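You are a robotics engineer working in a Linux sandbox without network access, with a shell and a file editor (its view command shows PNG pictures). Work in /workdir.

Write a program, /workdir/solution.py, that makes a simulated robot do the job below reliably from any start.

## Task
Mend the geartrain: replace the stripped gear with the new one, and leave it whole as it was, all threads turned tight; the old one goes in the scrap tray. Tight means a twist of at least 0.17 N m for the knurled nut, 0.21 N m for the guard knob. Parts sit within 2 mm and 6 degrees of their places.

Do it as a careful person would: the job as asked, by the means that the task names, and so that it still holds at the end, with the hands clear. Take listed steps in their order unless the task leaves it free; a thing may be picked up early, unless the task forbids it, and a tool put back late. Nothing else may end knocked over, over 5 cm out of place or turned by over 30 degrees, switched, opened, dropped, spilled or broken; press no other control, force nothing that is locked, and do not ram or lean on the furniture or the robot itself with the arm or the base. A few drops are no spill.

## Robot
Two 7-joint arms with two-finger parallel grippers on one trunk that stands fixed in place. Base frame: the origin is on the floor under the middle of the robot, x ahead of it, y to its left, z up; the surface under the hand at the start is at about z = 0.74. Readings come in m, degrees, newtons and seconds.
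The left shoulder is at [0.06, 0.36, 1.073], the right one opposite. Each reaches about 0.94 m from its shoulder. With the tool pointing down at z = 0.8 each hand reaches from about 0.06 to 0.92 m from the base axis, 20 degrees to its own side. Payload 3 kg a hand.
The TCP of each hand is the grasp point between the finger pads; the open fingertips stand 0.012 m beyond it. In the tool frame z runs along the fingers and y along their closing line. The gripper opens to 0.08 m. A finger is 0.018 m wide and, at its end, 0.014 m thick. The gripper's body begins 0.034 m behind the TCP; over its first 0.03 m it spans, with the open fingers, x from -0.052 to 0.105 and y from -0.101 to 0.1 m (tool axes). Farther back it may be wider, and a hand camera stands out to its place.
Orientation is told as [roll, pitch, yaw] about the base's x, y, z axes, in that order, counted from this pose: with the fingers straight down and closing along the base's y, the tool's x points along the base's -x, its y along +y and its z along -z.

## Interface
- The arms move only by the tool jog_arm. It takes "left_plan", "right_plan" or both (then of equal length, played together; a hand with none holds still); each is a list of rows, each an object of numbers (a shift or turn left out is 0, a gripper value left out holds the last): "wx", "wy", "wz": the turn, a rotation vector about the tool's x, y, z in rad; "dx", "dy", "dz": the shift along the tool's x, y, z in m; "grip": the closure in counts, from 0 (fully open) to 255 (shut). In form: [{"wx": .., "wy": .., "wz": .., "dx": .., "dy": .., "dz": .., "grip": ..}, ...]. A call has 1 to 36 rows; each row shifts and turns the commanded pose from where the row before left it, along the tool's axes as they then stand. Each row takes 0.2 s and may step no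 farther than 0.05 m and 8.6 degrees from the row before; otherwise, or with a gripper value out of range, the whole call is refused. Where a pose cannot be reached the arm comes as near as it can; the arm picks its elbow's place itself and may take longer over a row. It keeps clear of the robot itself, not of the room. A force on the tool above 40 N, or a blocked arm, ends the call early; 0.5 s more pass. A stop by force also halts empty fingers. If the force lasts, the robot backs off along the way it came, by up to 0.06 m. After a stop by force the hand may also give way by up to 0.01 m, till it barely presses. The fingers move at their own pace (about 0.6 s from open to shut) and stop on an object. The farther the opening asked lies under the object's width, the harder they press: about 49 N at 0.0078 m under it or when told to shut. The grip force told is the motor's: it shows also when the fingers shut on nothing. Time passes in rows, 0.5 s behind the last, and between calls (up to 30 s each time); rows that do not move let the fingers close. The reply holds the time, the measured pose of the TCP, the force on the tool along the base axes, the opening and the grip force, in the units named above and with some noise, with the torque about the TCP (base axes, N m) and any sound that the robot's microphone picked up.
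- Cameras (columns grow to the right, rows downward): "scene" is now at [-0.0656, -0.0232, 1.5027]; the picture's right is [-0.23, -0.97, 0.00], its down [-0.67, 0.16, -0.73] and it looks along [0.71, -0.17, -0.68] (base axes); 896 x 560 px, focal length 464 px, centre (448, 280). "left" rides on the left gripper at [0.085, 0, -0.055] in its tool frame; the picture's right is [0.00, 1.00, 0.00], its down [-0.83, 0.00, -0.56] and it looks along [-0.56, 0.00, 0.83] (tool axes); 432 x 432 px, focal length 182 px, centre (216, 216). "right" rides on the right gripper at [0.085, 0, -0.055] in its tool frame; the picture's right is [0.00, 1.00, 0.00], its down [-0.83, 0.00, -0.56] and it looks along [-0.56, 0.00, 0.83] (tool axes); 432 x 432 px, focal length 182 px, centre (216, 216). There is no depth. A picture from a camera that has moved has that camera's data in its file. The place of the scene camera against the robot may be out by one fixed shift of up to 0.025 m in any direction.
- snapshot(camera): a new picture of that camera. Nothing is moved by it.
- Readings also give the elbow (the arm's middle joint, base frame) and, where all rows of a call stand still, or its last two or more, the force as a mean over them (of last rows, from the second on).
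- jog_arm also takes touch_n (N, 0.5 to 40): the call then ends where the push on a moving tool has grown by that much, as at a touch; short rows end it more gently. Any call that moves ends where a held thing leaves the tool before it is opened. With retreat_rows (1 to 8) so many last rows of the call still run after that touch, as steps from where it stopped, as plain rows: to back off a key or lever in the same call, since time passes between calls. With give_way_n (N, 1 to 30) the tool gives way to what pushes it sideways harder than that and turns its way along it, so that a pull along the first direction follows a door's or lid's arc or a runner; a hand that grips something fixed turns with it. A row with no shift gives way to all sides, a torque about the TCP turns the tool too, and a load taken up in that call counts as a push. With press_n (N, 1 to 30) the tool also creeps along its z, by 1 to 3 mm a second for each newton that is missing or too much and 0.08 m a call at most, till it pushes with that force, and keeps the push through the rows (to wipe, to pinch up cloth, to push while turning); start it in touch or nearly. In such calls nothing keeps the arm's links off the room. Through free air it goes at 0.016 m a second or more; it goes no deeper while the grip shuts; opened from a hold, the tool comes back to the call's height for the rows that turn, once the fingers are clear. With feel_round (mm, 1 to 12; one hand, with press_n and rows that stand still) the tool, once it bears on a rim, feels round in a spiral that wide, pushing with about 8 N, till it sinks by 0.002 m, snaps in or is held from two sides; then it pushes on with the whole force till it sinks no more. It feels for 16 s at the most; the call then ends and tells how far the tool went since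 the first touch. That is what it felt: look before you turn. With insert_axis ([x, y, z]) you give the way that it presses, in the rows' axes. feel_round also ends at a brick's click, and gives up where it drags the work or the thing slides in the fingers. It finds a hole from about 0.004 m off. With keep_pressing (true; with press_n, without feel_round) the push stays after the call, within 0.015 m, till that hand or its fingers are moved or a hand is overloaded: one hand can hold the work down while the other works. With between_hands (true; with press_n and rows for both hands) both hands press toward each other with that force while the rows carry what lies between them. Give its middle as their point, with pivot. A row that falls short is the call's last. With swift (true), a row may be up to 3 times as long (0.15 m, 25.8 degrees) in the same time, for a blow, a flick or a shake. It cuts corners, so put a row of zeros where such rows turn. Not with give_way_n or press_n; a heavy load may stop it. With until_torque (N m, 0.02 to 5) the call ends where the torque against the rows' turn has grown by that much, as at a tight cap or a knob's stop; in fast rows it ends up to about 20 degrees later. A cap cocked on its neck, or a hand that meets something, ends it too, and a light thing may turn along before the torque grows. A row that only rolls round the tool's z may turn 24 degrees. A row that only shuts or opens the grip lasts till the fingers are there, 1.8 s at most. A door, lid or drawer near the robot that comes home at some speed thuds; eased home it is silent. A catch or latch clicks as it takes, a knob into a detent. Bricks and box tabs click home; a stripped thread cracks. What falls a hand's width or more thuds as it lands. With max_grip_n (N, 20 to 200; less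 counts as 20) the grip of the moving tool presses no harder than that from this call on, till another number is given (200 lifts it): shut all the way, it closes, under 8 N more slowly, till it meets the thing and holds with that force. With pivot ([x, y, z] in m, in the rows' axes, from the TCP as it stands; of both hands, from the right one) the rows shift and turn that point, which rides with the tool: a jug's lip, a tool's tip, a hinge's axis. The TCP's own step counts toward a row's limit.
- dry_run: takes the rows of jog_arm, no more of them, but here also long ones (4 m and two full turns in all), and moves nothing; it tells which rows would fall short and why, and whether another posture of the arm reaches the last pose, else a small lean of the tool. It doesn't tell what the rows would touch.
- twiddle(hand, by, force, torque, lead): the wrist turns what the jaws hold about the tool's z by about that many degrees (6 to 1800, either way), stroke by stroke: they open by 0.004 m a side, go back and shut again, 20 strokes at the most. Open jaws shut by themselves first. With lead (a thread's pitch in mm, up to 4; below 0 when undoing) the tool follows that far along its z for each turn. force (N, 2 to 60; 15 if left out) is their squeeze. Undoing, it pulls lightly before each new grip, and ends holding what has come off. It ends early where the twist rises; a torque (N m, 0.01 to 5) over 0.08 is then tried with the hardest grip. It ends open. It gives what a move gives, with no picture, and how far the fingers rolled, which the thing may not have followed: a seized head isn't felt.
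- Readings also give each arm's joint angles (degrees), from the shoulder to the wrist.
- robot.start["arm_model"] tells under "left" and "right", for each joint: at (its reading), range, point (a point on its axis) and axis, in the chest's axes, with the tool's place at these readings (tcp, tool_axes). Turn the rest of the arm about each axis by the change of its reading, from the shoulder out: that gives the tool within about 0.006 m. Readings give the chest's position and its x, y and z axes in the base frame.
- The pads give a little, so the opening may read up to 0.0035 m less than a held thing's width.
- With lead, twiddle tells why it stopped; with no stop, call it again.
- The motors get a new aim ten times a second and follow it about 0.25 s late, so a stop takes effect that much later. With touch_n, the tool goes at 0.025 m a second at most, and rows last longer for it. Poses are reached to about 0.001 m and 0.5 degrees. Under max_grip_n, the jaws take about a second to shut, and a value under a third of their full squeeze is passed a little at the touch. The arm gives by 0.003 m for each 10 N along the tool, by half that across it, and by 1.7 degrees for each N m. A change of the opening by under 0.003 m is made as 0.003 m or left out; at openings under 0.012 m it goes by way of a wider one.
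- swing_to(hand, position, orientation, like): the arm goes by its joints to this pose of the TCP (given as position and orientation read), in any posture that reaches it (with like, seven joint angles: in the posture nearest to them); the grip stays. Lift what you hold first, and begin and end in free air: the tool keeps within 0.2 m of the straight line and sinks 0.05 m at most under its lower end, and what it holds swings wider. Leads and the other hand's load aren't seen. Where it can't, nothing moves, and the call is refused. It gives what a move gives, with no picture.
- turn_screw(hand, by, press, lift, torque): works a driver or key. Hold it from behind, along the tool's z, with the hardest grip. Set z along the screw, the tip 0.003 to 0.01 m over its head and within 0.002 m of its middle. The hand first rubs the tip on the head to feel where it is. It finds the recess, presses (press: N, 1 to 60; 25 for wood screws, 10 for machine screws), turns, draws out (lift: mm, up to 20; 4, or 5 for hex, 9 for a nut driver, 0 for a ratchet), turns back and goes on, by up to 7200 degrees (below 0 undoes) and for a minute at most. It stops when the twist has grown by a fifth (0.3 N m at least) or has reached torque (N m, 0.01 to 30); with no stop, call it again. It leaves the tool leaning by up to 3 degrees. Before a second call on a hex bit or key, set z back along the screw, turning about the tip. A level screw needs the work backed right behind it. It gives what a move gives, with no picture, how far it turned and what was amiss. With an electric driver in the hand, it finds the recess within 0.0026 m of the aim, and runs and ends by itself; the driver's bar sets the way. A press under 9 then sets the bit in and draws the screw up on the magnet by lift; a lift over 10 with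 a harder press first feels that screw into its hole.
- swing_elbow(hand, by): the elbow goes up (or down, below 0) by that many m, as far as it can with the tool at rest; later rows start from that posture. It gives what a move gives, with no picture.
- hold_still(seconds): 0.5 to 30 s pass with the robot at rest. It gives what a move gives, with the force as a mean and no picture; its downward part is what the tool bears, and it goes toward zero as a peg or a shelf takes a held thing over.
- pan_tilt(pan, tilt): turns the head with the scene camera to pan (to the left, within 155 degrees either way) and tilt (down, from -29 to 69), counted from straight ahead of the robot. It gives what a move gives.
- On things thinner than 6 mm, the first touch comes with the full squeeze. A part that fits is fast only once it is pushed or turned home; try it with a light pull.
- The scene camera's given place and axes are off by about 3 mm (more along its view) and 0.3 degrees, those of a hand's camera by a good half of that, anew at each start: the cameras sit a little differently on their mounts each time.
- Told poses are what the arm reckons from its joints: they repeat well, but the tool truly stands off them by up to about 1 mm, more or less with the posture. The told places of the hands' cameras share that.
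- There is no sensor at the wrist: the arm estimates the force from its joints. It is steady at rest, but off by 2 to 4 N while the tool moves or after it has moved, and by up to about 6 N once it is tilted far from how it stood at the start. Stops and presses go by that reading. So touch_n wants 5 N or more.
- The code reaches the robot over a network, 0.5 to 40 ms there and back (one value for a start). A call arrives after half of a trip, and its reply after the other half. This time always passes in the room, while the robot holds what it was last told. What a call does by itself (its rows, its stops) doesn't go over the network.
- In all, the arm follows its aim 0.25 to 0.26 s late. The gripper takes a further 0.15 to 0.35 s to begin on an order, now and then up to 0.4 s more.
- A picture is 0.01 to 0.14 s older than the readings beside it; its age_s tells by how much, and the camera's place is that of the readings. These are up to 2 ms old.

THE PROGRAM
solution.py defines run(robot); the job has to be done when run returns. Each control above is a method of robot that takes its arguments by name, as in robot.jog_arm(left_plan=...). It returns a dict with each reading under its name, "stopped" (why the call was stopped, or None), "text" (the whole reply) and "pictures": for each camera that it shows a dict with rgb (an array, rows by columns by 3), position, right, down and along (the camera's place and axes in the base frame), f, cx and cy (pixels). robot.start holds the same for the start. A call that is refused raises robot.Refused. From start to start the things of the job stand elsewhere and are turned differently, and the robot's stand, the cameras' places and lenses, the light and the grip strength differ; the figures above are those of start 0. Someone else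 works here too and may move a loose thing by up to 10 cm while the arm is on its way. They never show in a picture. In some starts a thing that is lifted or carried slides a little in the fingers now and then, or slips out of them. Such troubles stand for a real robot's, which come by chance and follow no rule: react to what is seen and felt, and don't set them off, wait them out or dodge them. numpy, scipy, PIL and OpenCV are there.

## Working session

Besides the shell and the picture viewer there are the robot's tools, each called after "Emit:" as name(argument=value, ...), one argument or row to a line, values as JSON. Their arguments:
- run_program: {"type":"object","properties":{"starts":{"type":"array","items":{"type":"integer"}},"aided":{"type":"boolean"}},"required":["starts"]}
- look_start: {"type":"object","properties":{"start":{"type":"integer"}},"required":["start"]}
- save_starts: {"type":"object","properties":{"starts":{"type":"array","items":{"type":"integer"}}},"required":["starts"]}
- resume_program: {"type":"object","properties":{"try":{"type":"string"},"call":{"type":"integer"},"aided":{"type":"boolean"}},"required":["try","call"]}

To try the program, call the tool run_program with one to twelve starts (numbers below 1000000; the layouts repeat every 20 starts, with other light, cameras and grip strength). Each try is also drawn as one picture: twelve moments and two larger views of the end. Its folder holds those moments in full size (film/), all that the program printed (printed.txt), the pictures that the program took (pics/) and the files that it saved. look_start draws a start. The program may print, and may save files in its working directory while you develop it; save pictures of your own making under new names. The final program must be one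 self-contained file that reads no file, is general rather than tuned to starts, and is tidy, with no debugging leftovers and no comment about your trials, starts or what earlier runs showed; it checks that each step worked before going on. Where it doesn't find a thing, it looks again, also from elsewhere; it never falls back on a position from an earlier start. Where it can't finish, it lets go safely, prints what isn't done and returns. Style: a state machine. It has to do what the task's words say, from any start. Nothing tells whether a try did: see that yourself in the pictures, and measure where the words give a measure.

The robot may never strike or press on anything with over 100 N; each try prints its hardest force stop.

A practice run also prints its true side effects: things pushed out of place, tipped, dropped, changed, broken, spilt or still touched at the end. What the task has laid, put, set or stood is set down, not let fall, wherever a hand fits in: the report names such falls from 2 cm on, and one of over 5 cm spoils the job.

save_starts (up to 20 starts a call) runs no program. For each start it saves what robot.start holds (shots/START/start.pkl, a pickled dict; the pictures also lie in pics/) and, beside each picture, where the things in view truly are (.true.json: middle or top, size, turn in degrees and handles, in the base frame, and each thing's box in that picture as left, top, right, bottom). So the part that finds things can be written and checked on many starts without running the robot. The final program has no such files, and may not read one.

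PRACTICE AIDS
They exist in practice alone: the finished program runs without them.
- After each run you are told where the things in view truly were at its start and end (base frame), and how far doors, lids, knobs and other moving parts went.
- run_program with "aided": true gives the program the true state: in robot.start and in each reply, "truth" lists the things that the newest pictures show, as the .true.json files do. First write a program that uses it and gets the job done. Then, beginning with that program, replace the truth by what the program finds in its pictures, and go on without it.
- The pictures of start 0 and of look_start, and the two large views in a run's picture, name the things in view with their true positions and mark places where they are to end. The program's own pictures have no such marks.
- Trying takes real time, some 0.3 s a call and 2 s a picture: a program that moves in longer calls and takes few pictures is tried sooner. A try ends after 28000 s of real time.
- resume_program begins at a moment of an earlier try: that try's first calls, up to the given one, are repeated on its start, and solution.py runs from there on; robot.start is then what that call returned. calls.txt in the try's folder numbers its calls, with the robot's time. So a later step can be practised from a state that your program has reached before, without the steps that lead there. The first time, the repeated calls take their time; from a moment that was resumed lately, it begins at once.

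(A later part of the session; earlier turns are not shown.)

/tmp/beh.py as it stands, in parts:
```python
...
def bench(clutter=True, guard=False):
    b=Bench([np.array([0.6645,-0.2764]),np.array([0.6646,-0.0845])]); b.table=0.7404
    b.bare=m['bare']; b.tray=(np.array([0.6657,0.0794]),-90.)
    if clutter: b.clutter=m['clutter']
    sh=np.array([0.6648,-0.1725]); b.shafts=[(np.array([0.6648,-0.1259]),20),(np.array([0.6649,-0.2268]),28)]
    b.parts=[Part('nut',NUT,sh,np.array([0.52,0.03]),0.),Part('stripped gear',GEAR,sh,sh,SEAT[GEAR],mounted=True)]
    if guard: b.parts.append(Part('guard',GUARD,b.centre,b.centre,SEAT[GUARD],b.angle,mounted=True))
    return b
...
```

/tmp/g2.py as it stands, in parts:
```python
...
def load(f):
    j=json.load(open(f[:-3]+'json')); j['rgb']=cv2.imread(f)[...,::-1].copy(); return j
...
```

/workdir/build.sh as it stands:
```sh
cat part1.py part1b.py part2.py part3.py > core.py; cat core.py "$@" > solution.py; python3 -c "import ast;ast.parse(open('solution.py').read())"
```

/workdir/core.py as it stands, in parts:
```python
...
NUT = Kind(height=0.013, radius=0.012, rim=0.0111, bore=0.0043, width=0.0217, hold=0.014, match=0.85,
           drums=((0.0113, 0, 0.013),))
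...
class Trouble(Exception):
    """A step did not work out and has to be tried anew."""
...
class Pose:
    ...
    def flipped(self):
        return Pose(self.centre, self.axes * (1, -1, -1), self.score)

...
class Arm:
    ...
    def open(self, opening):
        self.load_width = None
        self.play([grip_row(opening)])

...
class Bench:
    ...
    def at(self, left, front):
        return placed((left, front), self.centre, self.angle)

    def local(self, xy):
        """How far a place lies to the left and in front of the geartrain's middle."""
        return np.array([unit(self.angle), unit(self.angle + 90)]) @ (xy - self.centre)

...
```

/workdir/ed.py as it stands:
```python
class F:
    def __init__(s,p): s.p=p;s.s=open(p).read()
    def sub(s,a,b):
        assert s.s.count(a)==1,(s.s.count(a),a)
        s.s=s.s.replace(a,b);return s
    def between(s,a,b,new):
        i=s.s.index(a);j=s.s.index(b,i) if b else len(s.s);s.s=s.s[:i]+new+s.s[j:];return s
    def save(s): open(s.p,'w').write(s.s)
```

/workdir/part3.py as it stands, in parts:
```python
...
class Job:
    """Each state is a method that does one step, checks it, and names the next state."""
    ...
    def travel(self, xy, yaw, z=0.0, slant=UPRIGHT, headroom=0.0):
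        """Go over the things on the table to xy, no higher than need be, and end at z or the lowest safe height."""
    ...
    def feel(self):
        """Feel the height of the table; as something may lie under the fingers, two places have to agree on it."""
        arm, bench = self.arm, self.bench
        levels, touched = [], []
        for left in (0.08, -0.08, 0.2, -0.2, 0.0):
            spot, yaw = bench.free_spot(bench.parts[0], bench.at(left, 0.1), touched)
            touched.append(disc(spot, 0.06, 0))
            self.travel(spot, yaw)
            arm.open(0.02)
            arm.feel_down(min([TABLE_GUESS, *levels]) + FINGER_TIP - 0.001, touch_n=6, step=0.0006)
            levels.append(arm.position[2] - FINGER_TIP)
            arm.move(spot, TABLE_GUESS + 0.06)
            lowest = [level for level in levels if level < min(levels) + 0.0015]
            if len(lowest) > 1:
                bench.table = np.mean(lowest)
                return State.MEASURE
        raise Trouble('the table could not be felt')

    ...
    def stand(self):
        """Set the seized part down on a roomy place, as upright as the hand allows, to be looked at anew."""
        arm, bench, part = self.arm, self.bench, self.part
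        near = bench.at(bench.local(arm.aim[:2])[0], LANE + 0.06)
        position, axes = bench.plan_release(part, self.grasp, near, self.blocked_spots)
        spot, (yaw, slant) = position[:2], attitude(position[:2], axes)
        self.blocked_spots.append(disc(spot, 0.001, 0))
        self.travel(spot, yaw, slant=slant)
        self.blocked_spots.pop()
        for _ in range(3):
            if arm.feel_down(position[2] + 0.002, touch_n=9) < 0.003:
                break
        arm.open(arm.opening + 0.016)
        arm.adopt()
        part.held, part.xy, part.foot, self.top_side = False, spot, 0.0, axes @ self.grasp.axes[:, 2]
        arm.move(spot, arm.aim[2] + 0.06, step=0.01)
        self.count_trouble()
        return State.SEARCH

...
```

Emit:
run_program(
  starts=[436,437,438,439,440,441,442,443,444,445,446,447],
)

```text
start 436: the program ran to its end; ended at 943 s after 554 calls; force stops 0; side effects: none; picture: runs/047_start436/film.png
truly, at the start (base frame, m): small gear middle [0.715, -0.076, 0.771], turned -90.0 degrees; thrust collar middle [0.715, -0.076, 0.786], turned -90.0 degrees; new gear middle [0.719, -0.36, 0.751], turned -103.0 degrees; large gear middle [0.715, -0.176, 0.771], turned -90.0 degrees; gear guard middle [0.715, -0.13, 0.828], turned -90.0 degrees; knurled nut middle [0.715, -0.076, 0.797], turned -90.0 degrees; knurled nut middle [0.715, -0.122, 0.797], turned -90.0 degrees; knurled nut middle [0.715, -0.176, 0.797], turned -90.0 degrees; guard knob middle [0.715, -0.034, 0.829], turned -90.0 degrees; guard knob middle [0.715, -0.226, 0.829], turned -90.0 degrees; stripped gear middle [0.715, -0.122, 0.771], turned -90.0 degrees; scrap tray top [0.72, 0.13, 0.744], turned -90.0 degrees; scrap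 tray middle [0.72, 0.13, 0.754], turned -90.0 degrees
truly, at the end (base frame, m): small gear middle [0.715, -0.076, 0.771], turned -90.0 degrees; thrust collar middle [0.715, -0.076, 0.786], turned -90.0 degrees; new gear middle [0.715, -0.122, 0.771], turned -48.0 degrees; thrust collar middle [0.716, -0.122, 0.786], turned -90.0 degrees; large gear middle [0.715, -0.176, 0.771], turned -90.0 degrees; thrust collar middle [0.715, -0.176, 0.786], turned -90.0 degrees; gear guard middle [0.715, -0.131, 0.828], turned -90.0 degrees; knurled nut middle [0.715, -0.076, 0.797], turned -90.0 degrees; knurled nut middle [0.715, -0.122, 0.797], turned -65.0 degrees; knurled nut middle [0.715, -0.176, 0.797], turned -90.0 degrees; guard knob middle [0.715, -0.034, 0.829], turned -88.0 degrees; guard knob middle [0.715, -0.226, 0.829], turned -68.0 degrees; stripped gear middle [0.717, 0.128, 0.755], turned -135.0 degrees; scrap tray top [0.72, 0.13, 0.744], turned -90.0 degrees; scrap tray middle [0.72, 0.13, 0.754], turned -90.0 degrees
Pick the right knob: it is not where it was.
The geartrain is mended and the stripped gear is in the scrap tray.

start 437: the program ran to its end; ended at 899 s after 528 calls; force stops 0; side effects: none; picture: runs/047_start437/film.png
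truly, at the start (base frame, m): small gear middle [0.715, -0.076, 0.771], turned -90.0 degrees; thrust collar middle [0.715, -0.076, 0.786], turned -90.0 degrees; new gear middle [0.757, -0.347, 0.751], turned -52.0 degrees; thrust collar middle [0.715, -0.122, 0.786], turned -90.0 degrees; large gear middle [0.715, -0.176, 0.771], turned -90.0 degrees; thrust collar middle [0.715, -0.176, 0.786], turned -90.0 degrees; gear guard middle [0.715, -0.13, 0.828], turned -90.0 degrees; knurled nut middle [0.715, -0.076, 0.797], turned -90.0 degrees; knurled nut middle [0.715, -0.122, 0.797], turned -90.0 degrees; knurled nut middle [0.715, -0.176, 0.797], turned -90.0 degrees; guard knob middle [0.715, -0.034, 0.829], turned -90.0 degrees; guard knob middle [0.715, -0.226, 0.829], turned -90.0 degrees; stripped gear middle [0.715, -0.122, 0.771], turned -90.0 degrees; scrap tray top [0.72, 0.13, 0.744], turned -90.0 degrees; scrap tray middle [0.72, 0.13, 0.754], turned -90.0 degrees
truly, at the end (base frame, m): small gear middle [0.715, -0.076, 0.771], turned -90.0 degrees; thrust collar middle [0.715, -0.076, 0.786], turned -90.0 degrees; new gear middle [0.715, -0.122, 0.771], turned -7.0 degrees; thrust collar middle [0.715, -0.121, 0.786], turned -91.0 degrees; large gear middle [0.715, -0.176, 0.771], turned -90.0 degrees; thrust collar middle [0.715, -0.176, 0.786], turned -90.0 degrees; gear guard middle [0.715, -0.13, 0.828], turned -90.0 degrees; knurled nut middle [0.715, -0.076, 0.797], turned -90.0 degrees; knurled nut middle [0.715, -0.122, 0.797], turned -64.0 degrees; knurled nut middle [0.715, -0.176, 0.797], turned -90.0 degrees; guard knob middle [0.715, -0.034, 0.829], turned -80.0 degrees; guard knob middle [0.715, -0.226, 0.829], turned -77.0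 degrees; stripped gear middle [0.718, 0.128, 0.755], turned -135.0 degrees; scrap tray top [0.72, 0.13, 0.744], turned -90.0 degrees; scrap tray middle [0.72, 0.13, 0.754], turned -90.0 degrees
The geartrain is mended and the stripped gear is in the scrap tray.

start 438: the program ran to its end; ended at 902 s after 522 calls; force stops 0; side effects: none; picture: runs/047_start438/film.png
truly, at the start (base frame, m): small gear middle [0.715, -0.176, 0.771], turned -90.0 degrees; thrust collar middle [0.715, -0.176, 0.786], turned -90.0 degrees; new gear middle [0.691, -0.444, 0.751], turned 41.0 degrees; thrust collar middle [0.715, -0.222, 0.786], turned -90.0 degrees; large gear middle [0.715, -0.276, 0.771], turned -90.0 degrees; thrust collar middle [0.715, -0.276, 0.786], turned -90.0 degrees; gear guard middle [0.715, -0.23, 0.828], turned -90.0 degrees; knurled nut middle [0.715, -0.176, 0.797], turned -90.0 degrees; knurled nut middle [0.715, -0.222, 0.797], turned -90.0 degrees; knurled nut middle [0.715, -0.276, 0.797], turned -90.0 degrees; guard knob middle [0.715, -0.134, 0.829], turned -90.0 degrees; guard knob middle [0.715, -0.326, 0.829], turned -90.0 degrees; stripped gear middle [0.715, -0.222, 0.771], turned -90.0 degrees; scrap tray top [0.72, 0.03, 0.744], turned -90.0 degrees; scrap tray middle [0.72, 0.03, 0.754], turned -90.0 degrees; gear leaflet middle [0.96, 0.063, 0.873], turned -96.0 degrees
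truly, at the end (base frame, m): small gear middle [0.715, -0.176, 0.771], turned -90.0 degrees; thrust collar middle [0.715, -0.176, 0.786], turned -90.0 degrees; new gear middle [0.715, -0.222, 0.771], turned 76.0 degrees; thrust collar middle [0.716, -0.222, 0.786], turned -91.0 degrees; large gear middle [0.715, -0.276, 0.771], turned -90.0 degrees; thrust collar middle [0.715, -0.276, 0.786], turned -90.0 degrees; gear guard middle [0.715, -0.23, 0.828], turned -90.0 degrees; knurled nut middle [0.715, -0.176, 0.797], turned -90.0 degrees; knurled nut middle [0.715, -0.222, 0.797], turned -64.0 degrees; knurled nut middle [0.715, -0.276, 0.797], turned -90.0 degrees; guard knob middle [0.715, -0.134, 0.829], turned -72.0 degrees; guard knob middle [0.715, -0.326, 0.829], turned -80.0 degrees; stripped gear middle [0.717, 0.03, 0.755], turned -135.0 degrees; scrap tray top [0.72, 0.03, 0.744], turned -90.0 degrees; scrap tray middle [0.72, 0.03, 0.754], turned -90.0 degrees; fuse cover middle [0.67, 0.495, 0.776], turned -90.0 degrees
The geartrain is mended and the stripped gear is in the scrap tray.

start 439: the program ran to its end; ended at 898 s after 524 calls; force stops 0; side effects: none; picture: runs/047_start439/film.png
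truly, at the start (base frame, m): small gear middle [0.715, -0.076, 0.771], turned -90.0 degrees; thrust collar middle [0.715, -0.076, 0.786], turned -90.0 degrees; new gear middle [0.66, -0.336, 0.751], turned 41.0 degrees; thrust collar middle [0.715, -0.122, 0.786], turned -90.0 degrees; large gear middle [0.715, -0.176, 0.771], turned -90.0 degrees; thrust collar middle [0.715, -0.176, 0.786], turned -90.0 degrees; gear guard middle [0.715, -0.13, 0.828], turned -90.0 degrees; knurled nut middle [0.715, -0.076, 0.797], turned -90.0 degrees; knurled nut middle [0.715, -0.122, 0.797], turned -90.0 degrees; knurled nut middle [0.715, -0.176, 0.797], turned -90.0 degrees; guard knob middle [0.715, -0.034, 0.829], turned -90.0 degrees; guard knob middle [0.715, -0.226, 0.829], turned -90.0 degrees; stripped gear middle [0.715, -0.122, 0.771], turned -90.0 degrees; scrap tray top [0.72, 0.13, 0.744], turned -90.0 degrees; scrap tray middle [0.72, 0.13, 0.754], turned -90.0 degrees; gear leaflet middle [0.97, 0.093, 0.873], turned -87.0 degrees
truly, at the end (base frame, m): small gear middle [0.715, -0.076, 0.771], turned -90.0 degrees; thrust collar middle [0.715, -0.076, 0.786], turned -90.0 degrees; new gear middle [0.715, -0.122, 0.771], turned 90.0 degrees; thrust collar middle [0.715, -0.122, 0.786], turned -90.0 degrees; large gear middle [0.715, -0.176, 0.771], turned -90.0 degrees; thrust collar middle [0.715, -0.176, 0.786], turned -90.0 degrees; gear guard middle [0.716, -0.129, 0.828], turned -90.0 degrees; knurled nut middle [0.715, -0.076, 0.797], turned -90.0 degrees; knurled nut middle [0.715, -0.122, 0.797], turned -62.0 degrees; knurled nut middle [0.715, -0.176, 0.797], turned -90.0 degrees; guard knob middle [0.715, -0.034, 0.829], turned -83.0 degrees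; guard knob middle [0.715, -0.226, 0.829], turned -81.0 degrees; stripped gear middle [0.717, 0.128, 0.755], turned -135.0 degrees; scrap tray top [0.72, 0.13, 0.744], turned -90.0 degrees; scrap tray middle [0.72, 0.13, 0.754], turned -90.0 degrees
The geartrain is mended and the stripped gear is in the scrap tray.

start 440: the program ran to its end; ended at 941 s after 560 calls; force stops 0; side effects: none; picture: runs/047_start440/film.png
truly, at the start (base frame, m): small gear middle [0.665, -0.176, 0.771], turned -90.0 degrees; new gear middle [0.634, -0.514, 0.751], turned -119.0 degrees; thrust collar middle [0.665, -0.222, 0.786], turned -90.0 degrees; large gear middle [0.665, -0.276, 0.771], turned -90.0 degrees; thrust collar middle [0.665, -0.276, 0.786], turned -90.0 degrees; gear guard middle [0.665, -0.23, 0.828], turned -90.0 degrees; knurled nut middle [0.665, -0.176, 0.797], turned -90.0 degrees; knurled nut middle [0.665, -0.222, 0.797], turned -90.0 degrees; knurled nut middle [0.665, -0.276, 0.797], turned -90.0 degrees; guard knob middle [0.665, -0.134, 0.829], turned -90.0 degrees; guard knob middle [0.665, -0.326, 0.829], turned -90.0 degrees; stripped gear middle [0.665, -0.222, 0.771], turned -90.0 degrees; scrap tray top [0.67, 0.03, 0.744], turned -90.0 degrees; scrap tray middle [0.67, 0.03, 0.754], turned -90.0 degrees; gear leaflet middle [0.874, -0.005, 0.873], turned -95.0 degrees
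truly, at the end (base frame, m): small gear middle [0.665, -0.176, 0.771], turned -90.0 degrees; thrust collar middle [0.665, -0.176, 0.786], turned -90.0 degrees; new gear middle [0.665, -0.222, 0.771], turned -62.0 degrees; thrust collar middle [0.665, -0.222, 0.786], turned -90.0 degrees; large gear middle [0.665, -0.276, 0.771], turned -90.0 degrees; thrust collar middle [0.665, -0.276, 0.786], turned -90.0 degrees; gear guard middle [0.666, -0.231, 0.828], turned -90.0 degrees; knurled nut middle [0.665, -0.176, 0.797], turned -90.0 degrees; knurled nut middle [0.665, -0.222, 0.797], turned -63.0 degrees; knurled nut middle [0.665, -0.276, 0.797], turned -90.0 degrees; guard knob middle [0.665, -0.134, 0.829], turned -114.0 degrees; guard knob middle [0.665, -0.326, 0.829], turned -74.0 degrees; stripped gear middle [0.667, 0.028, 0.755], turned -135.0 degrees; scrap tray top [0.67, 0.03, 0.744], turned -90.0 degrees; scrap tray middle [0.67, 0.03, 0.754], turned -90.0 degrees; fuse cover middle [0.62, 0.495, 0.776], turned -90.0 degrees
Park the left knob: it slipped out of the fingers.
The geartrain is mended and the stripped gear is in the scrap tray.

start 441: the program ran to its end; ended at 931 s after 547 calls; force stops 0; side effects: none; picture: runs/047_start441/film.png
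truly, at the start (base frame, m): small gear middle [0.615, 0.024, 0.771], turned -90.0 degrees; thrust collar middle [0.615, 0.024, 0.786], turned -90.0 degrees; new gear middle [0.619, -0.242, 0.751], turned -174.0 degrees; thrust collar middle [0.615, -0.022, 0.786], turned -90.0 degrees; large gear middle [0.615, -0.076, 0.771], turned -90.0 degrees; thrust collar middle [0.615, -0.076, 0.786], turned -90.0 degrees; gear guard middle [0.615, -0.03, 0.828], turned -90.0 degrees; knurled nut middle [0.615, 0.024, 0.797], turned -90.0 degrees; knurled nut middle [0.615, -0.022, 0.797], turned -90.0 degrees; knurled nut middle [0.615, -0.076, 0.797], turned -90.0 degrees; guard knob middle [0.615, 0.066, 0.829], turned -90.0 degrees; guard knob middle [0.615, -0.126, 0.829], turned -90.0 degrees; stripped gear middle [0.615, -0.022, 0.771], turned -90.0 degrees; scrap tray top [0.62, 0.23, 0.744], turned -90.0 degrees; scrap tray middle [0.62, 0.23, 0.754], turned -90.0 degrees; pump leaflet middle [0.866, -0.25, 0.873], turned 90.0 degrees
truly, at the end (base frame, m): small gear middle [0.615, 0.024, 0.771], turned -90.0 degrees; thrust collar middle [0.615, 0.024, 0.786], turned -90.0 degrees; new gear middle [0.615, -0.022, 0.771], turned -159.0 degrees; thrust collar middle [0.615, -0.022, 0.786], turned -117.0 degrees; large gear middle [0.615, -0.076, 0.771], turned -90.0 degrees; thrust collar middle [0.615, -0.076, 0.786], turned -90.0 degrees; gear guard middle [0.616, -0.029, 0.828], turned -90.0 degrees; knurled nut middle [0.615, 0.024, 0.797], turned -90.0 degrees; knurled nut middle [0.615, -0.022, 0.797], turned -61.0 degrees; knurled nut middle [0.615, -0.076, 0.797], turned -90.0 degrees; guard knob middle [0.615, 0.066, 0.829], turned -87.0 degrees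; guard knob middle [0.615, -0.126, 0.829], turned -71.0 degrees; stripped gear middle [0.616, 0.227, 0.755], turned -135.0 degrees; scrap tray top [0.62, 0.23, 0.744], turned -90.0 degrees; scrap tray middle [0.62, 0.23, 0.754], turned -90.0 degrees
Pick the collar: it is not where it was.
The geartrain is mended and the stripped gear is in the scrap tray.

start 442: the program ran to its end; ended at 964 s after 564 calls; force stops 0; side effects: none; picture: runs/047_start442/film.png
truly, at the start (base frame, m): small gear middle [0.715, -0.126, 0.771], turned -90.0 degrees; thrust collar middle [0.715, -0.126, 0.786], turned -90.0 degrees; new gear middle [0.57, -0.159, 0.751], turned 38.0 degrees; thrust collar middle [0.715, -0.172, 0.786], turned -90.0 degrees; large gear middle [0.715, -0.226, 0.771], turned -90.0 degrees; thrust collar middle [0.715, -0.226, 0.786], turned -90.0 degrees; gear guard middle [0.715, -0.18, 0.828], turned -90.0 degrees; knurled nut middle [0.715, -0.126, 0.797], turned -90.0 degrees; knurled nut middle [0.715, -0.172, 0.797], turned -90.0 degrees; knurled nut middle [0.715, -0.226, 0.797], turned -90.0 degrees; guard knob middle [0.715, -0.084, 0.829], turned -90.0 degrees; guard knob middle [0.715, -0.276, 0.829], turned -90.0 degrees; stripped gear middle [0.715, -0.172, 0.771], turned -90.0 degrees; scrap tray top [0.72, 0.08, 0.744], turned -90.0 degrees; scrap tray middle [0.72, 0.08, 0.754], turned -90.0 degrees; gear leaflet middle [0.933, 0.065, 0.873], turned -94.0 degrees
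truly, at the end (base frame, m): small gear middle [0.715, -0.126, 0.771], turned -90.0 degrees; thrust collar middle [0.715, -0.126, 0.786], turned -90.0 degrees; new gear middle [0.715, -0.172, 0.771], turned 89.0 degrees; thrust collar middle [0.715, -0.172, 0.786], turned -89.0 degrees; large gear middle [0.715, -0.226, 0.771], turned -90.0 degrees; thrust collar middle [0.715, -0.226, 0.786], turned -90.0 degrees; gear guard middle [0.716, -0.18, 0.828], turned -90.0 degrees; knurled nut middle [0.715, -0.126, 0.797], turned -90.0 degrees; knurled nut middle [0.715, -0.172, 0.797], turned -66.0 degrees; knurled nut middle [0.715, -0.226, 0.797], turned -90.0 degrees; guard knob middle [0.715, -0.084, 0.829], turned -60.0 degrees; guard knob middle [0.715, -0.276, 0.829], turned -123.0 degrees; stripped gear middle [0.72, 0.08, 0.755], turned -135.0 degrees; scrap tray top [0.72, 0.08, 0.744], turned -90.0 degrees; scrap tray middle [0.72, 0.08, 0.754], turned -90.0 degrees; fuse cover middle [0.67, 0.545, 0.776], turned -90.0 degrees
Pick the collar: it is not where it was.
The geartrain is mended and the stripped gear is in the scrap tray.

start 443: the program ran to its end; ended at 1338 s after 815 calls; force stops 0; side effects: none; picture: runs/047_start443/film.png
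truly, at the start (base frame, m): small gear middle [0.665, -0.026, 0.771], turned -90.0 degrees; thrust collar middle [0.665, -0.026, 0.786], turned -90.0 degrees; new gear middle [0.581, -0.298, 0.751], turned 25.0 degrees; thrust collar middle [0.665, -0.072, 0.786], turned -90.0 degrees; large gear middle [0.665, -0.126, 0.771], turned -90.0 degrees; thrust collar middle [0.665, -0.126, 0.786], turned -90.0 degrees; gear guard middle [0.665, -0.08, 0.828], turned -90.0 degrees; knurled nut middle [0.665, -0.026, 0.797], turned -90.0 degrees; knurled nut middle [0.665, -0.072, 0.797], turned -90.0 degrees; knurled nut middle [0.665, -0.126, 0.797], turned -90.0 degrees; guard knob middle [0.665, 0.016, 0.829], turned -90.0 degrees; guard knob middle [0.665, -0.176, 0.829], turned -90.0 degrees; stripped gear middle [0.665, -0.072, 0.771], turned -90.0 degrees; scrap tray top [0.708, 0.102, 0.744], turned -179.0 degrees; scrap tray middle [0.708, 0.102, 0.754], turned -179.0 degrees; gear leaflet middle [0.934, 0.157, 0.873], turned -94.0 degrees
truly, at the end (base frame, m): small gear middle [0.665, -0.026, 0.771], turned -90.0 degrees; thrust collar middle [0.665, -0.026, 0.786], turned -90.0 degrees; new gear middle [0.665, -0.072, 0.771], turned 76.0 degrees; thrust collar middle [0.665, -0.072, 0.786], turned -91.0 degrees; large gear middle [0.665, -0.126, 0.771], turned -90.0 degrees; thrust collar middle [0.665, -0.126, 0.786], turned -90.0 degrees; gear guard middle [0.665, -0.079, 0.828], turned -90.0 degrees; knurled nut middle [0.665, -0.026, 0.797], turned -90.0 degrees; knurled nut middle [0.665, -0.072, 0.797], turned -130.0 degrees; knurled nut middle [0.665, -0.126, 0.797], turned -90.0 degrees; guard knob middle [0.665, 0.016, 0.829], turned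 -76.0 degrees; guard knob middle [0.665, -0.176, 0.829], turned -83.0 degrees; stripped gear middle [0.707, 0.101, 0.755], turned -50.0 degrees; scrap tray top [0.708, 0.102, 0.744], turned -179.0 degrees; scrap tray middle [0.708, 0.102, 0.754], turned -179.0 degrees
Park the nut: it slipped out of the fingers.
Fit the nut: it slipped out of the fingers.
Stand the nut: the hand did not get where it was going.
Stand the nut: the hand did not get where it was going.
Stand the nut: the hand did not get where it was going.
Stand the nut: the hand did not get where it was going.
Stand the nut: the hand did not get where it was going.
Stand the nut: the hand did not get where it was going.
Stand the nut: the hand did not get where it was going.
Stand the nut: the hand did not get where it was going.
Stand the nut: the hand did not get where it was going.
Stand the nut: the hand did not get where it was going.
Stand the nut: the hand did not get where it was going.
The geartrain is mended and the stripped gear is in the scrap tray.

start 444: the program ran to its end; ended at 946 s after 554 calls; force stops 0; side effects: none; picture: runs/047_start444/film.png
truly, at the start (base frame, m): small gear middle [0.715, -0.126, 0.771], turned -90.0 degrees; thrust collar middle [0.715, -0.126, 0.786], turned -90.0 degrees; new gear middle [0.767, -0.401, 0.751], turned 152.0 degrees; thrust collar middle [0.715, -0.172, 0.786], turned -90.0 degrees; large gear middle [0.715, -0.226, 0.771], turned -90.0 degrees; thrust collar middle [0.715, -0.226, 0.786], turned -90.0 degrees; gear guard middle [0.715, -0.18, 0.828], turned -90.0 degrees; knurled nut middle [0.715, -0.126, 0.797], turned -90.0 degrees; knurled nut middle [0.715, -0.172, 0.797], turned -90.0 degrees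; knurled nut middle [0.715, -0.226, 0.797], turned -90.0 degrees; guard knob middle [0.715, -0.084, 0.829], turned -90.0 degrees; guard knob middle [0.715, -0.276, 0.829], turned -90.0 degrees; stripped gear middle [0.715, -0.172, 0.771], turned -90.0 degrees; scrap tray top [0.72, 0.08, 0.744], turned -90.0 degrees; scrap tray middle [0.72, 0.08, 0.754], turned -90.0 degrees; gear leaflet middle [0.977, 0.073, 0.873], turned -73.0 degrees
truly, at the end (base frame, m): small gear middle [0.715, -0.126, 0.771], turned -90.0 degrees; thrust collar middle [0.715, -0.126, 0.786], turned -90.0 degrees; new gear middle [0.715, -0.172, 0.771], turned -159.0 degrees; thrust collar middle [0.715, -0.172, 0.786], turned -91.0 degrees; large gear middle [0.715, -0.226, 0.771], turned -90.0 degrees; thrust collar middle [0.715, -0.226, 0.786], turned -90.0 degrees; gear guard middle [0.716, -0.179, 0.828], turned -90.0 degrees; knurled nut middle [0.715, -0.126, 0.797], turned -90.0 degrees; knurled nut middle [0.715, -0.172, 0.797], turned -63.0 degrees; knurled nut middle [0.715, -0.226, 0.797], turned -90.0 degrees; guard knob middle [0.715, -0.084, 0.829], turned -34.0 degrees; guard knob middle [0.715, -0.276, 0.829], turned -82.0 degrees; stripped gear middle [0.718, 0.08, 0.755], turned -134.0 degrees; scrap tray top [0.72, 0.08, 0.744], turned -90.0 degrees; scrap tray middle [0.72, 0.08, 0.754], turned -90.0 degrees; fuse cover middle [0.67, 0.545, 0.776], turned -90.0 degrees
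Pick the left knob: it is not where it was.
The geartrain is mended and the stripped gear is in the scrap tray.

start 445: the program ran to its end; ended at 1052 s after 618 calls; force stops 0; side effects: none; picture: runs/047_start445/film.png
truly, at the start (base frame, m): small gear middle [0.715, -0.126, 0.771], turned -90.0 degrees; thrust collar middle [0.715, -0.126, 0.786], turned -90.0 degrees; new gear middle [0.735, -0.359, 0.751], turned -161.0 degrees; thrust collar middle [0.715, -0.172, 0.786], turned -90.0 degrees; large gear middle [0.715, -0.226, 0.771], turned -90.0 degrees; thrust collar middle [0.715, -0.226, 0.786], turned -90.0 degrees; gear guard middle [0.715, -0.18, 0.828], turned -90.0 degrees; knurled nut middle [0.715, -0.126, 0.797], turned -90.0 degrees; knurled nut middle [0.715, -0.172, 0.797], turned -90.0 degrees; knurled nut middle [0.715, -0.226, 0.797], turned -90.0 degrees; guard knob middle [0.715, -0.084, 0.829], turned -90.0 degrees; guard knob middle [0.715, -0.276, 0.829], turned -90.0 degrees; stripped gear middle [0.715, -0.172, 0.771], turned -90.0 degrees; scrap tray top [0.72, 0.08, 0.744], turned -90.0 degrees; scrap tray middle [0.72, 0.08, 0.754], turned -90.0 degrees; gear leaflet middle [0.924, 0.126, 0.873], turned -81.0 degrees
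truly, at the end (base frame, m): small gear middle [0.715, -0.126, 0.771], turned -90.0 degrees; thrust collar middle [0.715, -0.126, 0.786], turned -90.0 degrees; new gear middle [0.715, -0.172, 0.771], turned -49.0 degrees; thrust collar middle [0.715, -0.172, 0.786], turned -89.0 degrees; large gear middle [0.715, -0.226, 0.771], turned -90.0 degrees; thrust collar middle [0.715, -0.226, 0.786], turned -90.0 degrees; gear guard middle [0.716, -0.181, 0.828], turned -90.0 degrees; knurled nut middle [0.715, -0.126, 0.797], turned -90.0 degrees; knurled nut middle [0.715, -0.172, 0.797], turned -55.0 degrees; knurled nut middle [0.715, -0.226, 0.797], turned -90.0 degrees; guard knob middle [0.715, -0.084, 0.829], turned -70.0 degrees; guard knob middle [0.715, -0.276, 0.829], turned -67.0 degrees; stripped gear middle [0.717, 0.079, 0.755], turned -135.0 degrees; scrap tray top [0.72, 0.08, 0.744], turned -90.0 degrees; scrap tray middle [0.72, 0.08, 0.754], turned -90.0 degrees; fuse cover middle [0.67, 0.545, 0.776], turned -90.0 degrees
Fit the new gear: it slid in the fingers.
Fit the guard: it slipped out of the fingers.
Fit the left knob: it slid in the fingers.
The geartrain is mended and the stripped gear is in the scrap tray.

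start 446: the program ran to its end; ended at 997 s after 567 calls; force stops 0; side effects: none; picture: runs/047_start446/film.png
truly, at the start (base frame, m): small gear middle [0.665, -0.126, 0.771], turned -90.0 degrees; new gear middle [0.569, -0.229, 0.751], turned 17.0 degrees; thrust collar middle [0.665, -0.172, 0.786], turned -90.0 degrees; large gear middle [0.665, -0.226, 0.771], turned -90.0 degrees; thrust collar middle [0.665, -0.226, 0.786], turned -90.0 degrees; gear guard middle [0.665, -0.18, 0.828], turned -90.0 degrees; knurled nut middle [0.665, -0.126, 0.797], turned -90.0 degrees; knurled nut middle [0.665, -0.172, 0.797], turned -90.0 degrees; knurled nut middle [0.665, -0.226, 0.797], turned -90.0 degrees; guard knob middle [0.665, -0.084, 0.829], turned -90.0 degrees; guard knob middle [0.665, -0.276, 0.829], turned -90.0 degrees; stripped gear middle [0.665, -0.172, 0.771], turned -90.0 degrees; scrap tray top [0.67, 0.08, 0.744], turned -90.0 degrees; scrap tray middle [0.67, 0.08, 0.754], turned -90.0 degrees; gear leaflet middle [0.972, 0.049, 0.873], turned -93.0 degrees
truly, at the end (base frame, m): small gear middle [0.665, -0.126, 0.771], turned -90.0 degrees; thrust collar middle [0.665, -0.126, 0.786], turned -90.0 degrees; new gear middle [0.665, -0.172, 0.771], turned 63.0 degrees; thrust collar middle [0.666, -0.172, 0.786], turned -90.0 degrees; large gear middle [0.665, -0.226, 0.771], turned -90.0 degrees; thrust collar middle [0.665, -0.226, 0.786], turned -90.0 degrees; gear guard middle [0.666, -0.18, 0.828], turned -90.0 degrees; knurled nut middle [0.665, -0.126, 0.797], turned -90.0 degrees; knurled nut middle [0.665, -0.172, 0.797], turned -65.0 degrees; knurled nut middle [0.665, -0.226, 0.797], turned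 -90.0 degrees; guard knob middle [0.665, -0.084, 0.829], turned -83.0 degrees; guard knob middle [0.665, -0.276, 0.829], turned -76.0 degrees; stripped gear middle [0.669, 0.079, 0.755], turned -135.0 degrees; scrap tray top [0.67, 0.08, 0.744], turned -90.0 degrees; scrap tray middle [0.67, 0.08, 0.754], turned -90.0 degrees; fuse cover middle [0.62, 0.545, 0.776], turned -90.0 degrees
Park the right knob: something lies where it was to be set down.
Park the guard: something lies where it was to be set down.
Park the nut: something lies where it was to be set down.
Park the nut: something lies where it was to be set down.
Pick the new gear: it is not where it was.
The geartrain is mended and the stripped gear is in the scrap tray.

start 447: the program ran to its end; ended at 908 s after 522 calls; force stops 0; side effects: none; picture: runs/047_start447/film.png
truly, at the start (base frame, m): small gear middle [0.715, -0.076, 0.771], turned -90.0 degrees; thrust collar middle [0.715, -0.076, 0.786], turned -90.0 degrees; new gear middle [0.644, -0.327, 0.751], turned -82.0 degrees; thrust collar middle [0.715, -0.122, 0.786], turned -90.0 degrees; large gear middle [0.715, -0.176, 0.771], turned -90.0 degrees; thrust collar middle [0.715, -0.176, 0.786], turned -90.0 degrees; gear guard middle [0.715, -0.13, 0.828], turned -90.0 degrees; knurled nut middle [0.715, -0.076, 0.797], turned -90.0 degrees; knurled nut middle [0.715, -0.122, 0.797], turned -90.0 degrees; knurled nut middle [0.715, -0.176, 0.797], turned -90.0 degrees; guard knob middle [0.715, -0.034, 0.829], turned -90.0 degrees; guard knob middle [0.715, -0.226, 0.829], turned -90.0 degrees; stripped gear middle [0.715, -0.122, 0.771], turned -90.0 degrees; scrap tray top [0.72, 0.13, 0.744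], turned -90.0 degrees; scrap tray middle [0.72, 0.13, 0.754], turned -90.0 degrees; gear leaflet middle [0.91, 0.124, 0.873], turned -97.0 degrees
truly, at the end (base frame, m): small gear middle [0.715, -0.076, 0.771], turned -90.0 degrees; thrust collar middle [0.715, -0.076, 0.786], turned -90.0 degrees; new gear middle [0.715, -0.122, 0.771], turned -34.0 degrees; thrust collar middle [0.715, -0.122, 0.786], turned -90.0 degrees; large gear middle [0.715, -0.176, 0.771], turned -90.0 degrees; thrust collar middle [0.715, -0.176, 0.786], turned -90.0 degrees; gear guard middle [0.716, -0.13, 0.828], turned -90.0 degrees; knurled nut middle [0.715, -0.076, 0.797], turned -90.0 degrees; knurled nut middle [0.715, -0.122, 0.797], turned -63.0 degrees; knurled nut middle [0.715, -0.176, 0.797], turned -90.0 degrees; guard knob middle [0.715, -0.034, 0.829], turned -79.0 degrees; guard knob middle [0.715, -0.226, 0.829], turned -72.0 degrees; stripped gear middle [0.716, 0.128, 0.755], turned -135.0 degrees; scrap tray top [0.72, 0.13, 0.744], turned -90.0 degrees; scrap tray middle [0.72, 0.13, 0.754], turned -90.0 degrees; gear leaflet middle [0.91, 0.124, 0.873], turned -97.0 degrees
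The geartrain is mended and the stripped gear is in the scrap tray.
```

```bash
cd /workdir && awk 'NR>=380 && NR<=600 {printf "%s:%s/%s ",$1,$2,substr($4,1,1)}' runs/047_start443/calls.txt; echo; ls runs/047_start443/pics | grep png | cut -c1-3 | tr '\n' ' '
```

```text
380:648.2/h 381:648.2/s 382:651.2/j 383:652.2/h 384:652.2/s 385:655.1/j 386:656.1/h 387:656.1/s 388:659.1/j 389:660.1/h 390:660.1/s 391:665.0/j 392:666.0/h 393:666.0/s 394:668.9/j 395:669.9/h 396:669.9/s 397:672.8/j 398:673.9/h 399:673.9/s 400:676.8/j 401:677.8/h 402:677.8/s 403:683.7/j 404:684.7/h 405:684.7/s 406:687.6/j 407:688.6/h 408:688.7/s 409:691.6/j 410:692.6/h 411:692.6/s 412:695.5/j 413:696.5/h 414:696.5/s 415:701.5/j 416:702.5/h 417:702.5/s 418:705.4/j 419:706.4/h 420:706.5/s 421:709.4/j 422:710.4/h 423:710.4/s 424:713.3/j 425:714.3/h 426:714.3/s 427:720.1/j 428:721.1/h 429:721.1/s 430:724.1/j 431:725.1/h 432:725.1/s 433:728.0/j 434:729.0/h 435:729.0/s 436:731.9/j 437:732.9/h 438:733.0/s 439:738.2/j 440:739.2/h 441:739.2/s 442:742.1/j 443:743.1/h 444:743.1/s 445:746.1/j 446:747.1/h 447:747.1/s 448:750.0/j 449:751.0/h 450:751.0/s 451:756.3/j 452:757.3/h 453:757.4/s 454:760.3/j 455:761.3/h 456:761.3/s 457:764.2/j 458:765.2/h 459:765.2/s 460:768.2/j 461:769.2/h 462:769.2/s 463:773.3/j 464:774.3/h 465:774.3/s 466:777.2/j 467:778.3/h 468:778.3/s 469:781.2/j 470:782.2/h 471:782.2/s 472:785.1/j 473:786.1/h 474:786.1/s 475:790.5/j 476:791.5/h 477:791.5/s 478:794.4/j 479:795.5/h 480:795.5/s 481:798.4/j 482:799.4/h 483:799.4/s 484:802.3/j 485:803.3/h 486:803.3/s 487:808.6/j 488:809.6/h 489:809.6/s 490:812.5/j 491:813.5/h 492:813.5/s 493:816.5/j 494:817.5/h 495:817.5/s 496:820.4/j 497:821.4/h 498:821.4/s 499:827.2/j 500:828.2/h 501:828.2/s 502:831.1/j 503:832.1/h 504:832.1/s 505:835.0/j 506:836.1/h 507:836.1/s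 508:839.0/j 509:840.0/h 510:840.0/s 511:844.7/j 512:845.7/h 513:845.7/s 514:848.6/j 515:849.6/h 516:849.6/s 517:852.5/j 518:853.6/h 519:853.6/s 520:856.5/j 521:857.5/h 522:857.5/s 523:861.5/j 524:864.2/j 525:865.7/j 526:868.0/j 527:869.3/j 528:871.2/j 529:875.3/j 530:877.2/j 531:878.5/j 532:879.3/j 533:881.2/j 534:882.2/j 535:884.1/j 536:885.1/j 537:885.8/j 538:887.7/j 539:889.2/j 540:891.1/j 541:893.8/j 542:895.7/j 543:897.2/j 544:898.1/j 545:900.0/j 546:901.5/j 547:902.2/j 548:904.1/j 549:908.0/j 550:909.9/j 551:911.4/j 552:912.1/j 553:914.2/j 554:918.2/j 555:920.1/j 556:930.7/j 557:933.2/j 558:936.2/j 559:937.3/j 560:939.2/j 561:940.3/j 562:942.6/j 563:943.6/h 564:943.6/s 565:947.6/j 566:948.6/h 567:948.6/s 568:952.5/j 569:953.5/h 570:953.5/s 571:955.6/j 572:956.6/h 573:956.7/s 574:959.6/j 575:960.6/h 576:960.6/s 577:963.5/j 578:964.5/h 579:964.5/s 580:967.5/j 581:968.5/h 582:968.5/s 583:971.1/j 584:976.0/j 585:977.0/h 586:977.0/s 587:978.6/j 588:979.6/h 589:979.6/s 590:981.3/j 591:982.4/j 592:983.4/h 593:983.5/s 594:984.4/j 595:989.7/j 596:990.4/j 597:991.4/h 598:991.4/s 599:994.0/j 600:997.2/j 
000 000 000 002 005 009 013 017 036 040 044 047 051 055 059 062 111 121 166 175 182 191 194 197 201 204 248 257 260 263 266 269 272 276 280 283 287 296 302 311 314 320 330 333 337 340 345 350 358 361 366 371 379 382 387 395 398 401 404 407 411 414 417 420 423 426 429 432 436 439 442 445 448 451 454 457 461 464 467 470 473 476 479 482 486 489 492 495 498 501 504 507 510 514 517 520 523 526 529 532 535 538 542 545 548 551 554 557 560 563 566 569 573 576 619 623 626 629 632 635 638 642 645 649 654 709 713 716 720 725 734 737 741 746 801 805 809 813 818 873 876 
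```

```bash
cd /workdir && mkdir -p /tmp/sel && python3 - <<'E'
import glob,json,cv2,numpy as np
d='runs/047_start443/pics/'
ims=[]
for n in (404,407,417,420,423,426,429,432,566,569,573,576,619,623,626):
    f=d+'%03d_right.png'%n
    im=cv2.resize(cv2.imread(f),None,fx=0.75,fy=0.75,interpolation=cv2.INTER_AREA); j=json.load(open(f[:-3]+'json'))
    cv2.putText(im,'%d '%n+str(np.round(j['position'],2).tolist()),(3,14),0,0.42,(0,255,255),1); ims.append(im)
cv2.imwrite('view/a.png',np.vstack([np.hstack(ims[i:i+5]) for i in range(0,15,5)]))
E
cat > peek.py <<'E'


def run(robot):
    r = robot.start
    print(r['text'][:900])
    robot.snapshot(camera='right'); robot.snapshot(camera='scene')
E
sh build.sh peek.py
```

```text
(no output)
```

View /workdir/view/a.png

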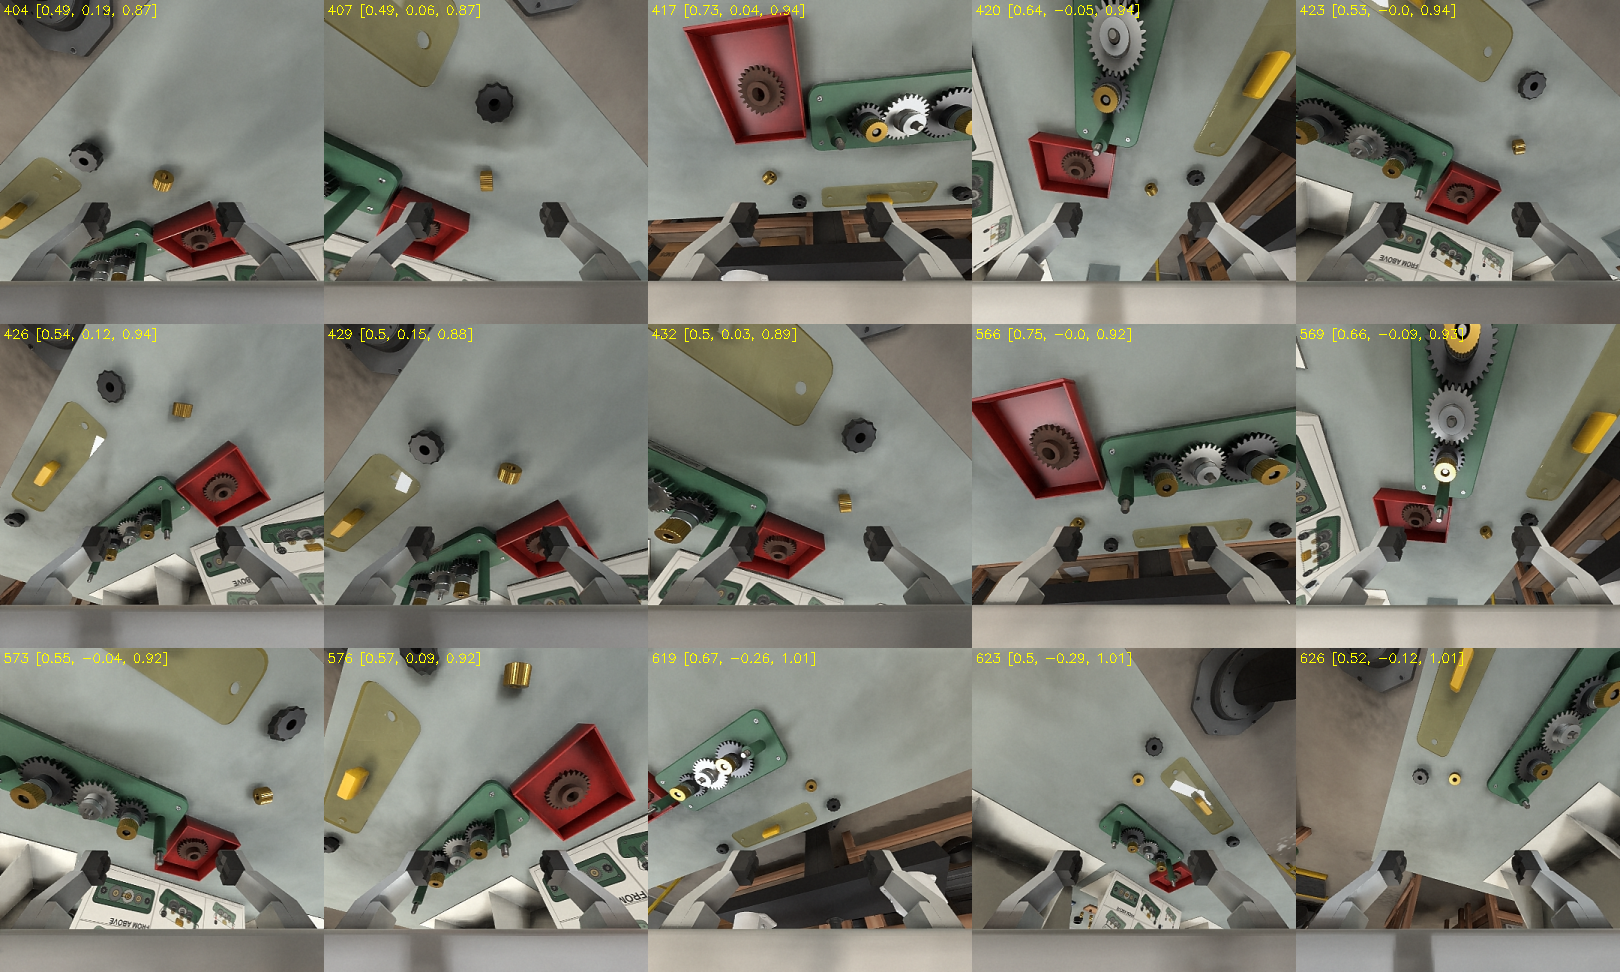

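Emit:
resume_program(
  try="047_start443",
  call=529,
)

```text
start 443: the program ran to its end; ended at 875 s after 2 calls; force stops 0; side effects: gear idler nut is still touched; picture: runs/048_start443/film.png
truly, at the start (base frame, m): small gear middle [0.665, -0.026, 0.771], turned -90.0 degrees; thrust collar middle [0.665, -0.026, 0.786], turned -90.0 degrees; new gear middle [0.581, -0.298, 0.751], turned 25.0 degrees; thrust collar middle [0.665, -0.072, 0.786], turned -90.0 degrees; large gear middle [0.665, -0.126, 0.771], turned -90.0 degrees; thrust collar middle [0.665, -0.126, 0.786], turned -90.0 degrees; gear guard middle [0.665, -0.08, 0.828], turned -90.0 degrees; knurled nut middle [0.665, -0.026, 0.797], turned -90.0 degrees; knurled nut middle [0.665, -0.072, 0.797], turned -90.0 degrees; knurled nut middle [0.665, -0.126, 0.797], turned -90.0 degrees; guard knob middle [0.665, 0.016, 0.829], turned -90.0 degrees; guard knob middle [0.665, -0.176, 0.829], turned -90.0 degrees; stripped gear middle [0.665, -0.072, 0.771], turned -90.0 degrees; scrap tray top [0.708, 0.102, 0.744], turned -179.0 degrees; scrap tray middle [0.708, 0.102, 0.754], turned -179.0 degrees; gear leaflet middle [0.934, 0.157, 0.873], turned -94.0 degrees
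truly, at the end (base frame, m): small gear middle [0.665, -0.026, 0.771], turned -90.0 degrees; thrust collar middle [0.665, -0.026, 0.786], turned -90.0 degrees; thrust collar middle [0.665, -0.072, 0.786], turned -90.0 degrees; large gear middle [0.665, -0.126, 0.771], turned -90.0 degrees; thrust collar middle [0.665, -0.126, 0.786], turned -90.0 degrees; gear guard middle [0.499, -0.079, 0.754], turned -90.0 degrees; knurled nut middle [0.665, -0.026, 0.797], turned -90.0 degrees; knurled nut middle [0.56, 0.16, 0.789], turned -4.0 degrees; knurled nut middle [0.665, -0.126, 0.797], turned -90.0 degrees; guard knob middle [0.501, 0.08, 0.749], turned 150.0 degrees; stripped gear middle [0.707, 0.101, 0.755], turned -50.0 degrees; scrap tray top [0.708, 0.102, 0.744], turned -179.0 degrees; scrap tray middle [0.708, 0.102, 0.754], turned -179.0 degrees; gear leaflet middle [0.934, 0.157, 0.873], turned -94.0 degrees
time: 875.3
left_position: [0.4196, 0.4203, 1.1196]
left_orientation: [0.0, 0.0, 0.0]
left_wrist_force: [0.6, 1.4, 0.8]
left_ft_torque: [-0.12, 0.06, 0.18]
left_gripper_width: 0.0799
left_grip_force: 0.0
left_joint angles: [-2.0, -35.0, -6.4, 144.6, -3.9, 70.3, -6.0]
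left_elbow: [-0.054, 0.3651, 1.3791]
right_position: [0.5607, 0.1624, 0.7942]
right_orientation: [0.0, 22.0, 61.6]
right_wrist_force: [1.8, -0.3, -1.4]
right_ft_torque: [-0.03, -0.1, -0.01]
right_gripper_width: 0.0218
right_grip_force: 38.3
right_joint angles: [41.7, 82.7, 25.8, 23.6, -30.0, 97.8, -9.4]
right_elbow: [0.277, -0.1191, 1.04]
right hand out of reach, approached as far as the arm can: row 17 (row 17: the arm is stretched; short by 0.001 m and 4.0 degrees)
right joints allow a turn about the tool's z of: [130.0, -200.0]
chest position: [0.0001, 0.0001, 1.0731]
chest axes: [[1.0, 0.0, 0.0001], [0.0, 1.0, 0.0], [-0.
```

```bash
cd /workdir && python3 - <<'E'
from ed import F
F('part3.py').sub('''        self.travel(spot, yaw, slant=slant)
''','''        self.travel(spot, yaw)
        self.travel(spot, yaw, slant=slant)
''').save()
E
cat flip.py; cat > standtest.py <<'E'


# ======================= STAND TEST =======================
_fit = Job.fit
def _fit2(self):
    if self.part.kind is NUT and not hasattr(self, 'flipped'):
        self.flipped = True
        self.travel(self.bench.at(self.bench.local(self.arm.aim[:2])[0], 0.1), self.arm.yaw)
        self.grasp, self.askew = self.grasp.flipped(), True
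        raise Trouble('(flip it)')
    return _fit(self)
Job.fit = _fit2
E
sh build.sh dev.py standtest.py
```

```text
# ======================= INJECTED FLIPS =======================
_orig_park = Job.park
def _park(self):
    part, arm, bench = self.part, self.arm, self.bench
    done = self.__dict__.setdefault('flipped', set())
    r = _orig_park(self)
    if part.name in done or part.name not in ('guard', 'nut'): return r
    done.add(part.name); keep = self.part, self.troubles; self.part = part; log('SETUP flip', part.name); self.errands.insert(0, (part.name, State.PARK))
    if part.kind is GUARD:
        side = 1 if int(self.robot.start['pictures']['right']['rgb'].sum()) % 2 else -1
        yaw = bench.facing + (0 if side > 0 else 180)
        if not wrist_range(part.xy)[0] - 25 < yaw < wrist_range(part.xy)[1] + 25: yaw = bench.facing
        arm.open(0.058); self.travel(part.xy, yaw, 0.81, (0, -28)); arm.move(part.xy, bench.table + 0.025, step=0.005, touch_n=12); arm.shut()
        goal = bench.at(0, 0.105); arm.move(part.xy, 0.86)
        arm.follow([np.r_[bench.at(0, 0.125), 0.86, yaw, 0, 70]]); arm.feel_down(bench.table + 0.05); arm.open(0.06); arm.adopt(); arm.move(arm.aim[:2], 0.88)
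        self.travel(goal, bench.facing, 0.9); self.look(); self.part = part; part.xy = goal
        return State.SEARCH
    self.pose = part.pose(bench.table).flipped()
    for k in range(2):
        self.seize(); self.stand()
        if k == 0:
            s = self.search()
            if s is not State.SEIZE: break
    self.top_side = UP; self.troubles = 0; log('SETUP done')
    return State.SEARCH
Job.park = _park
```

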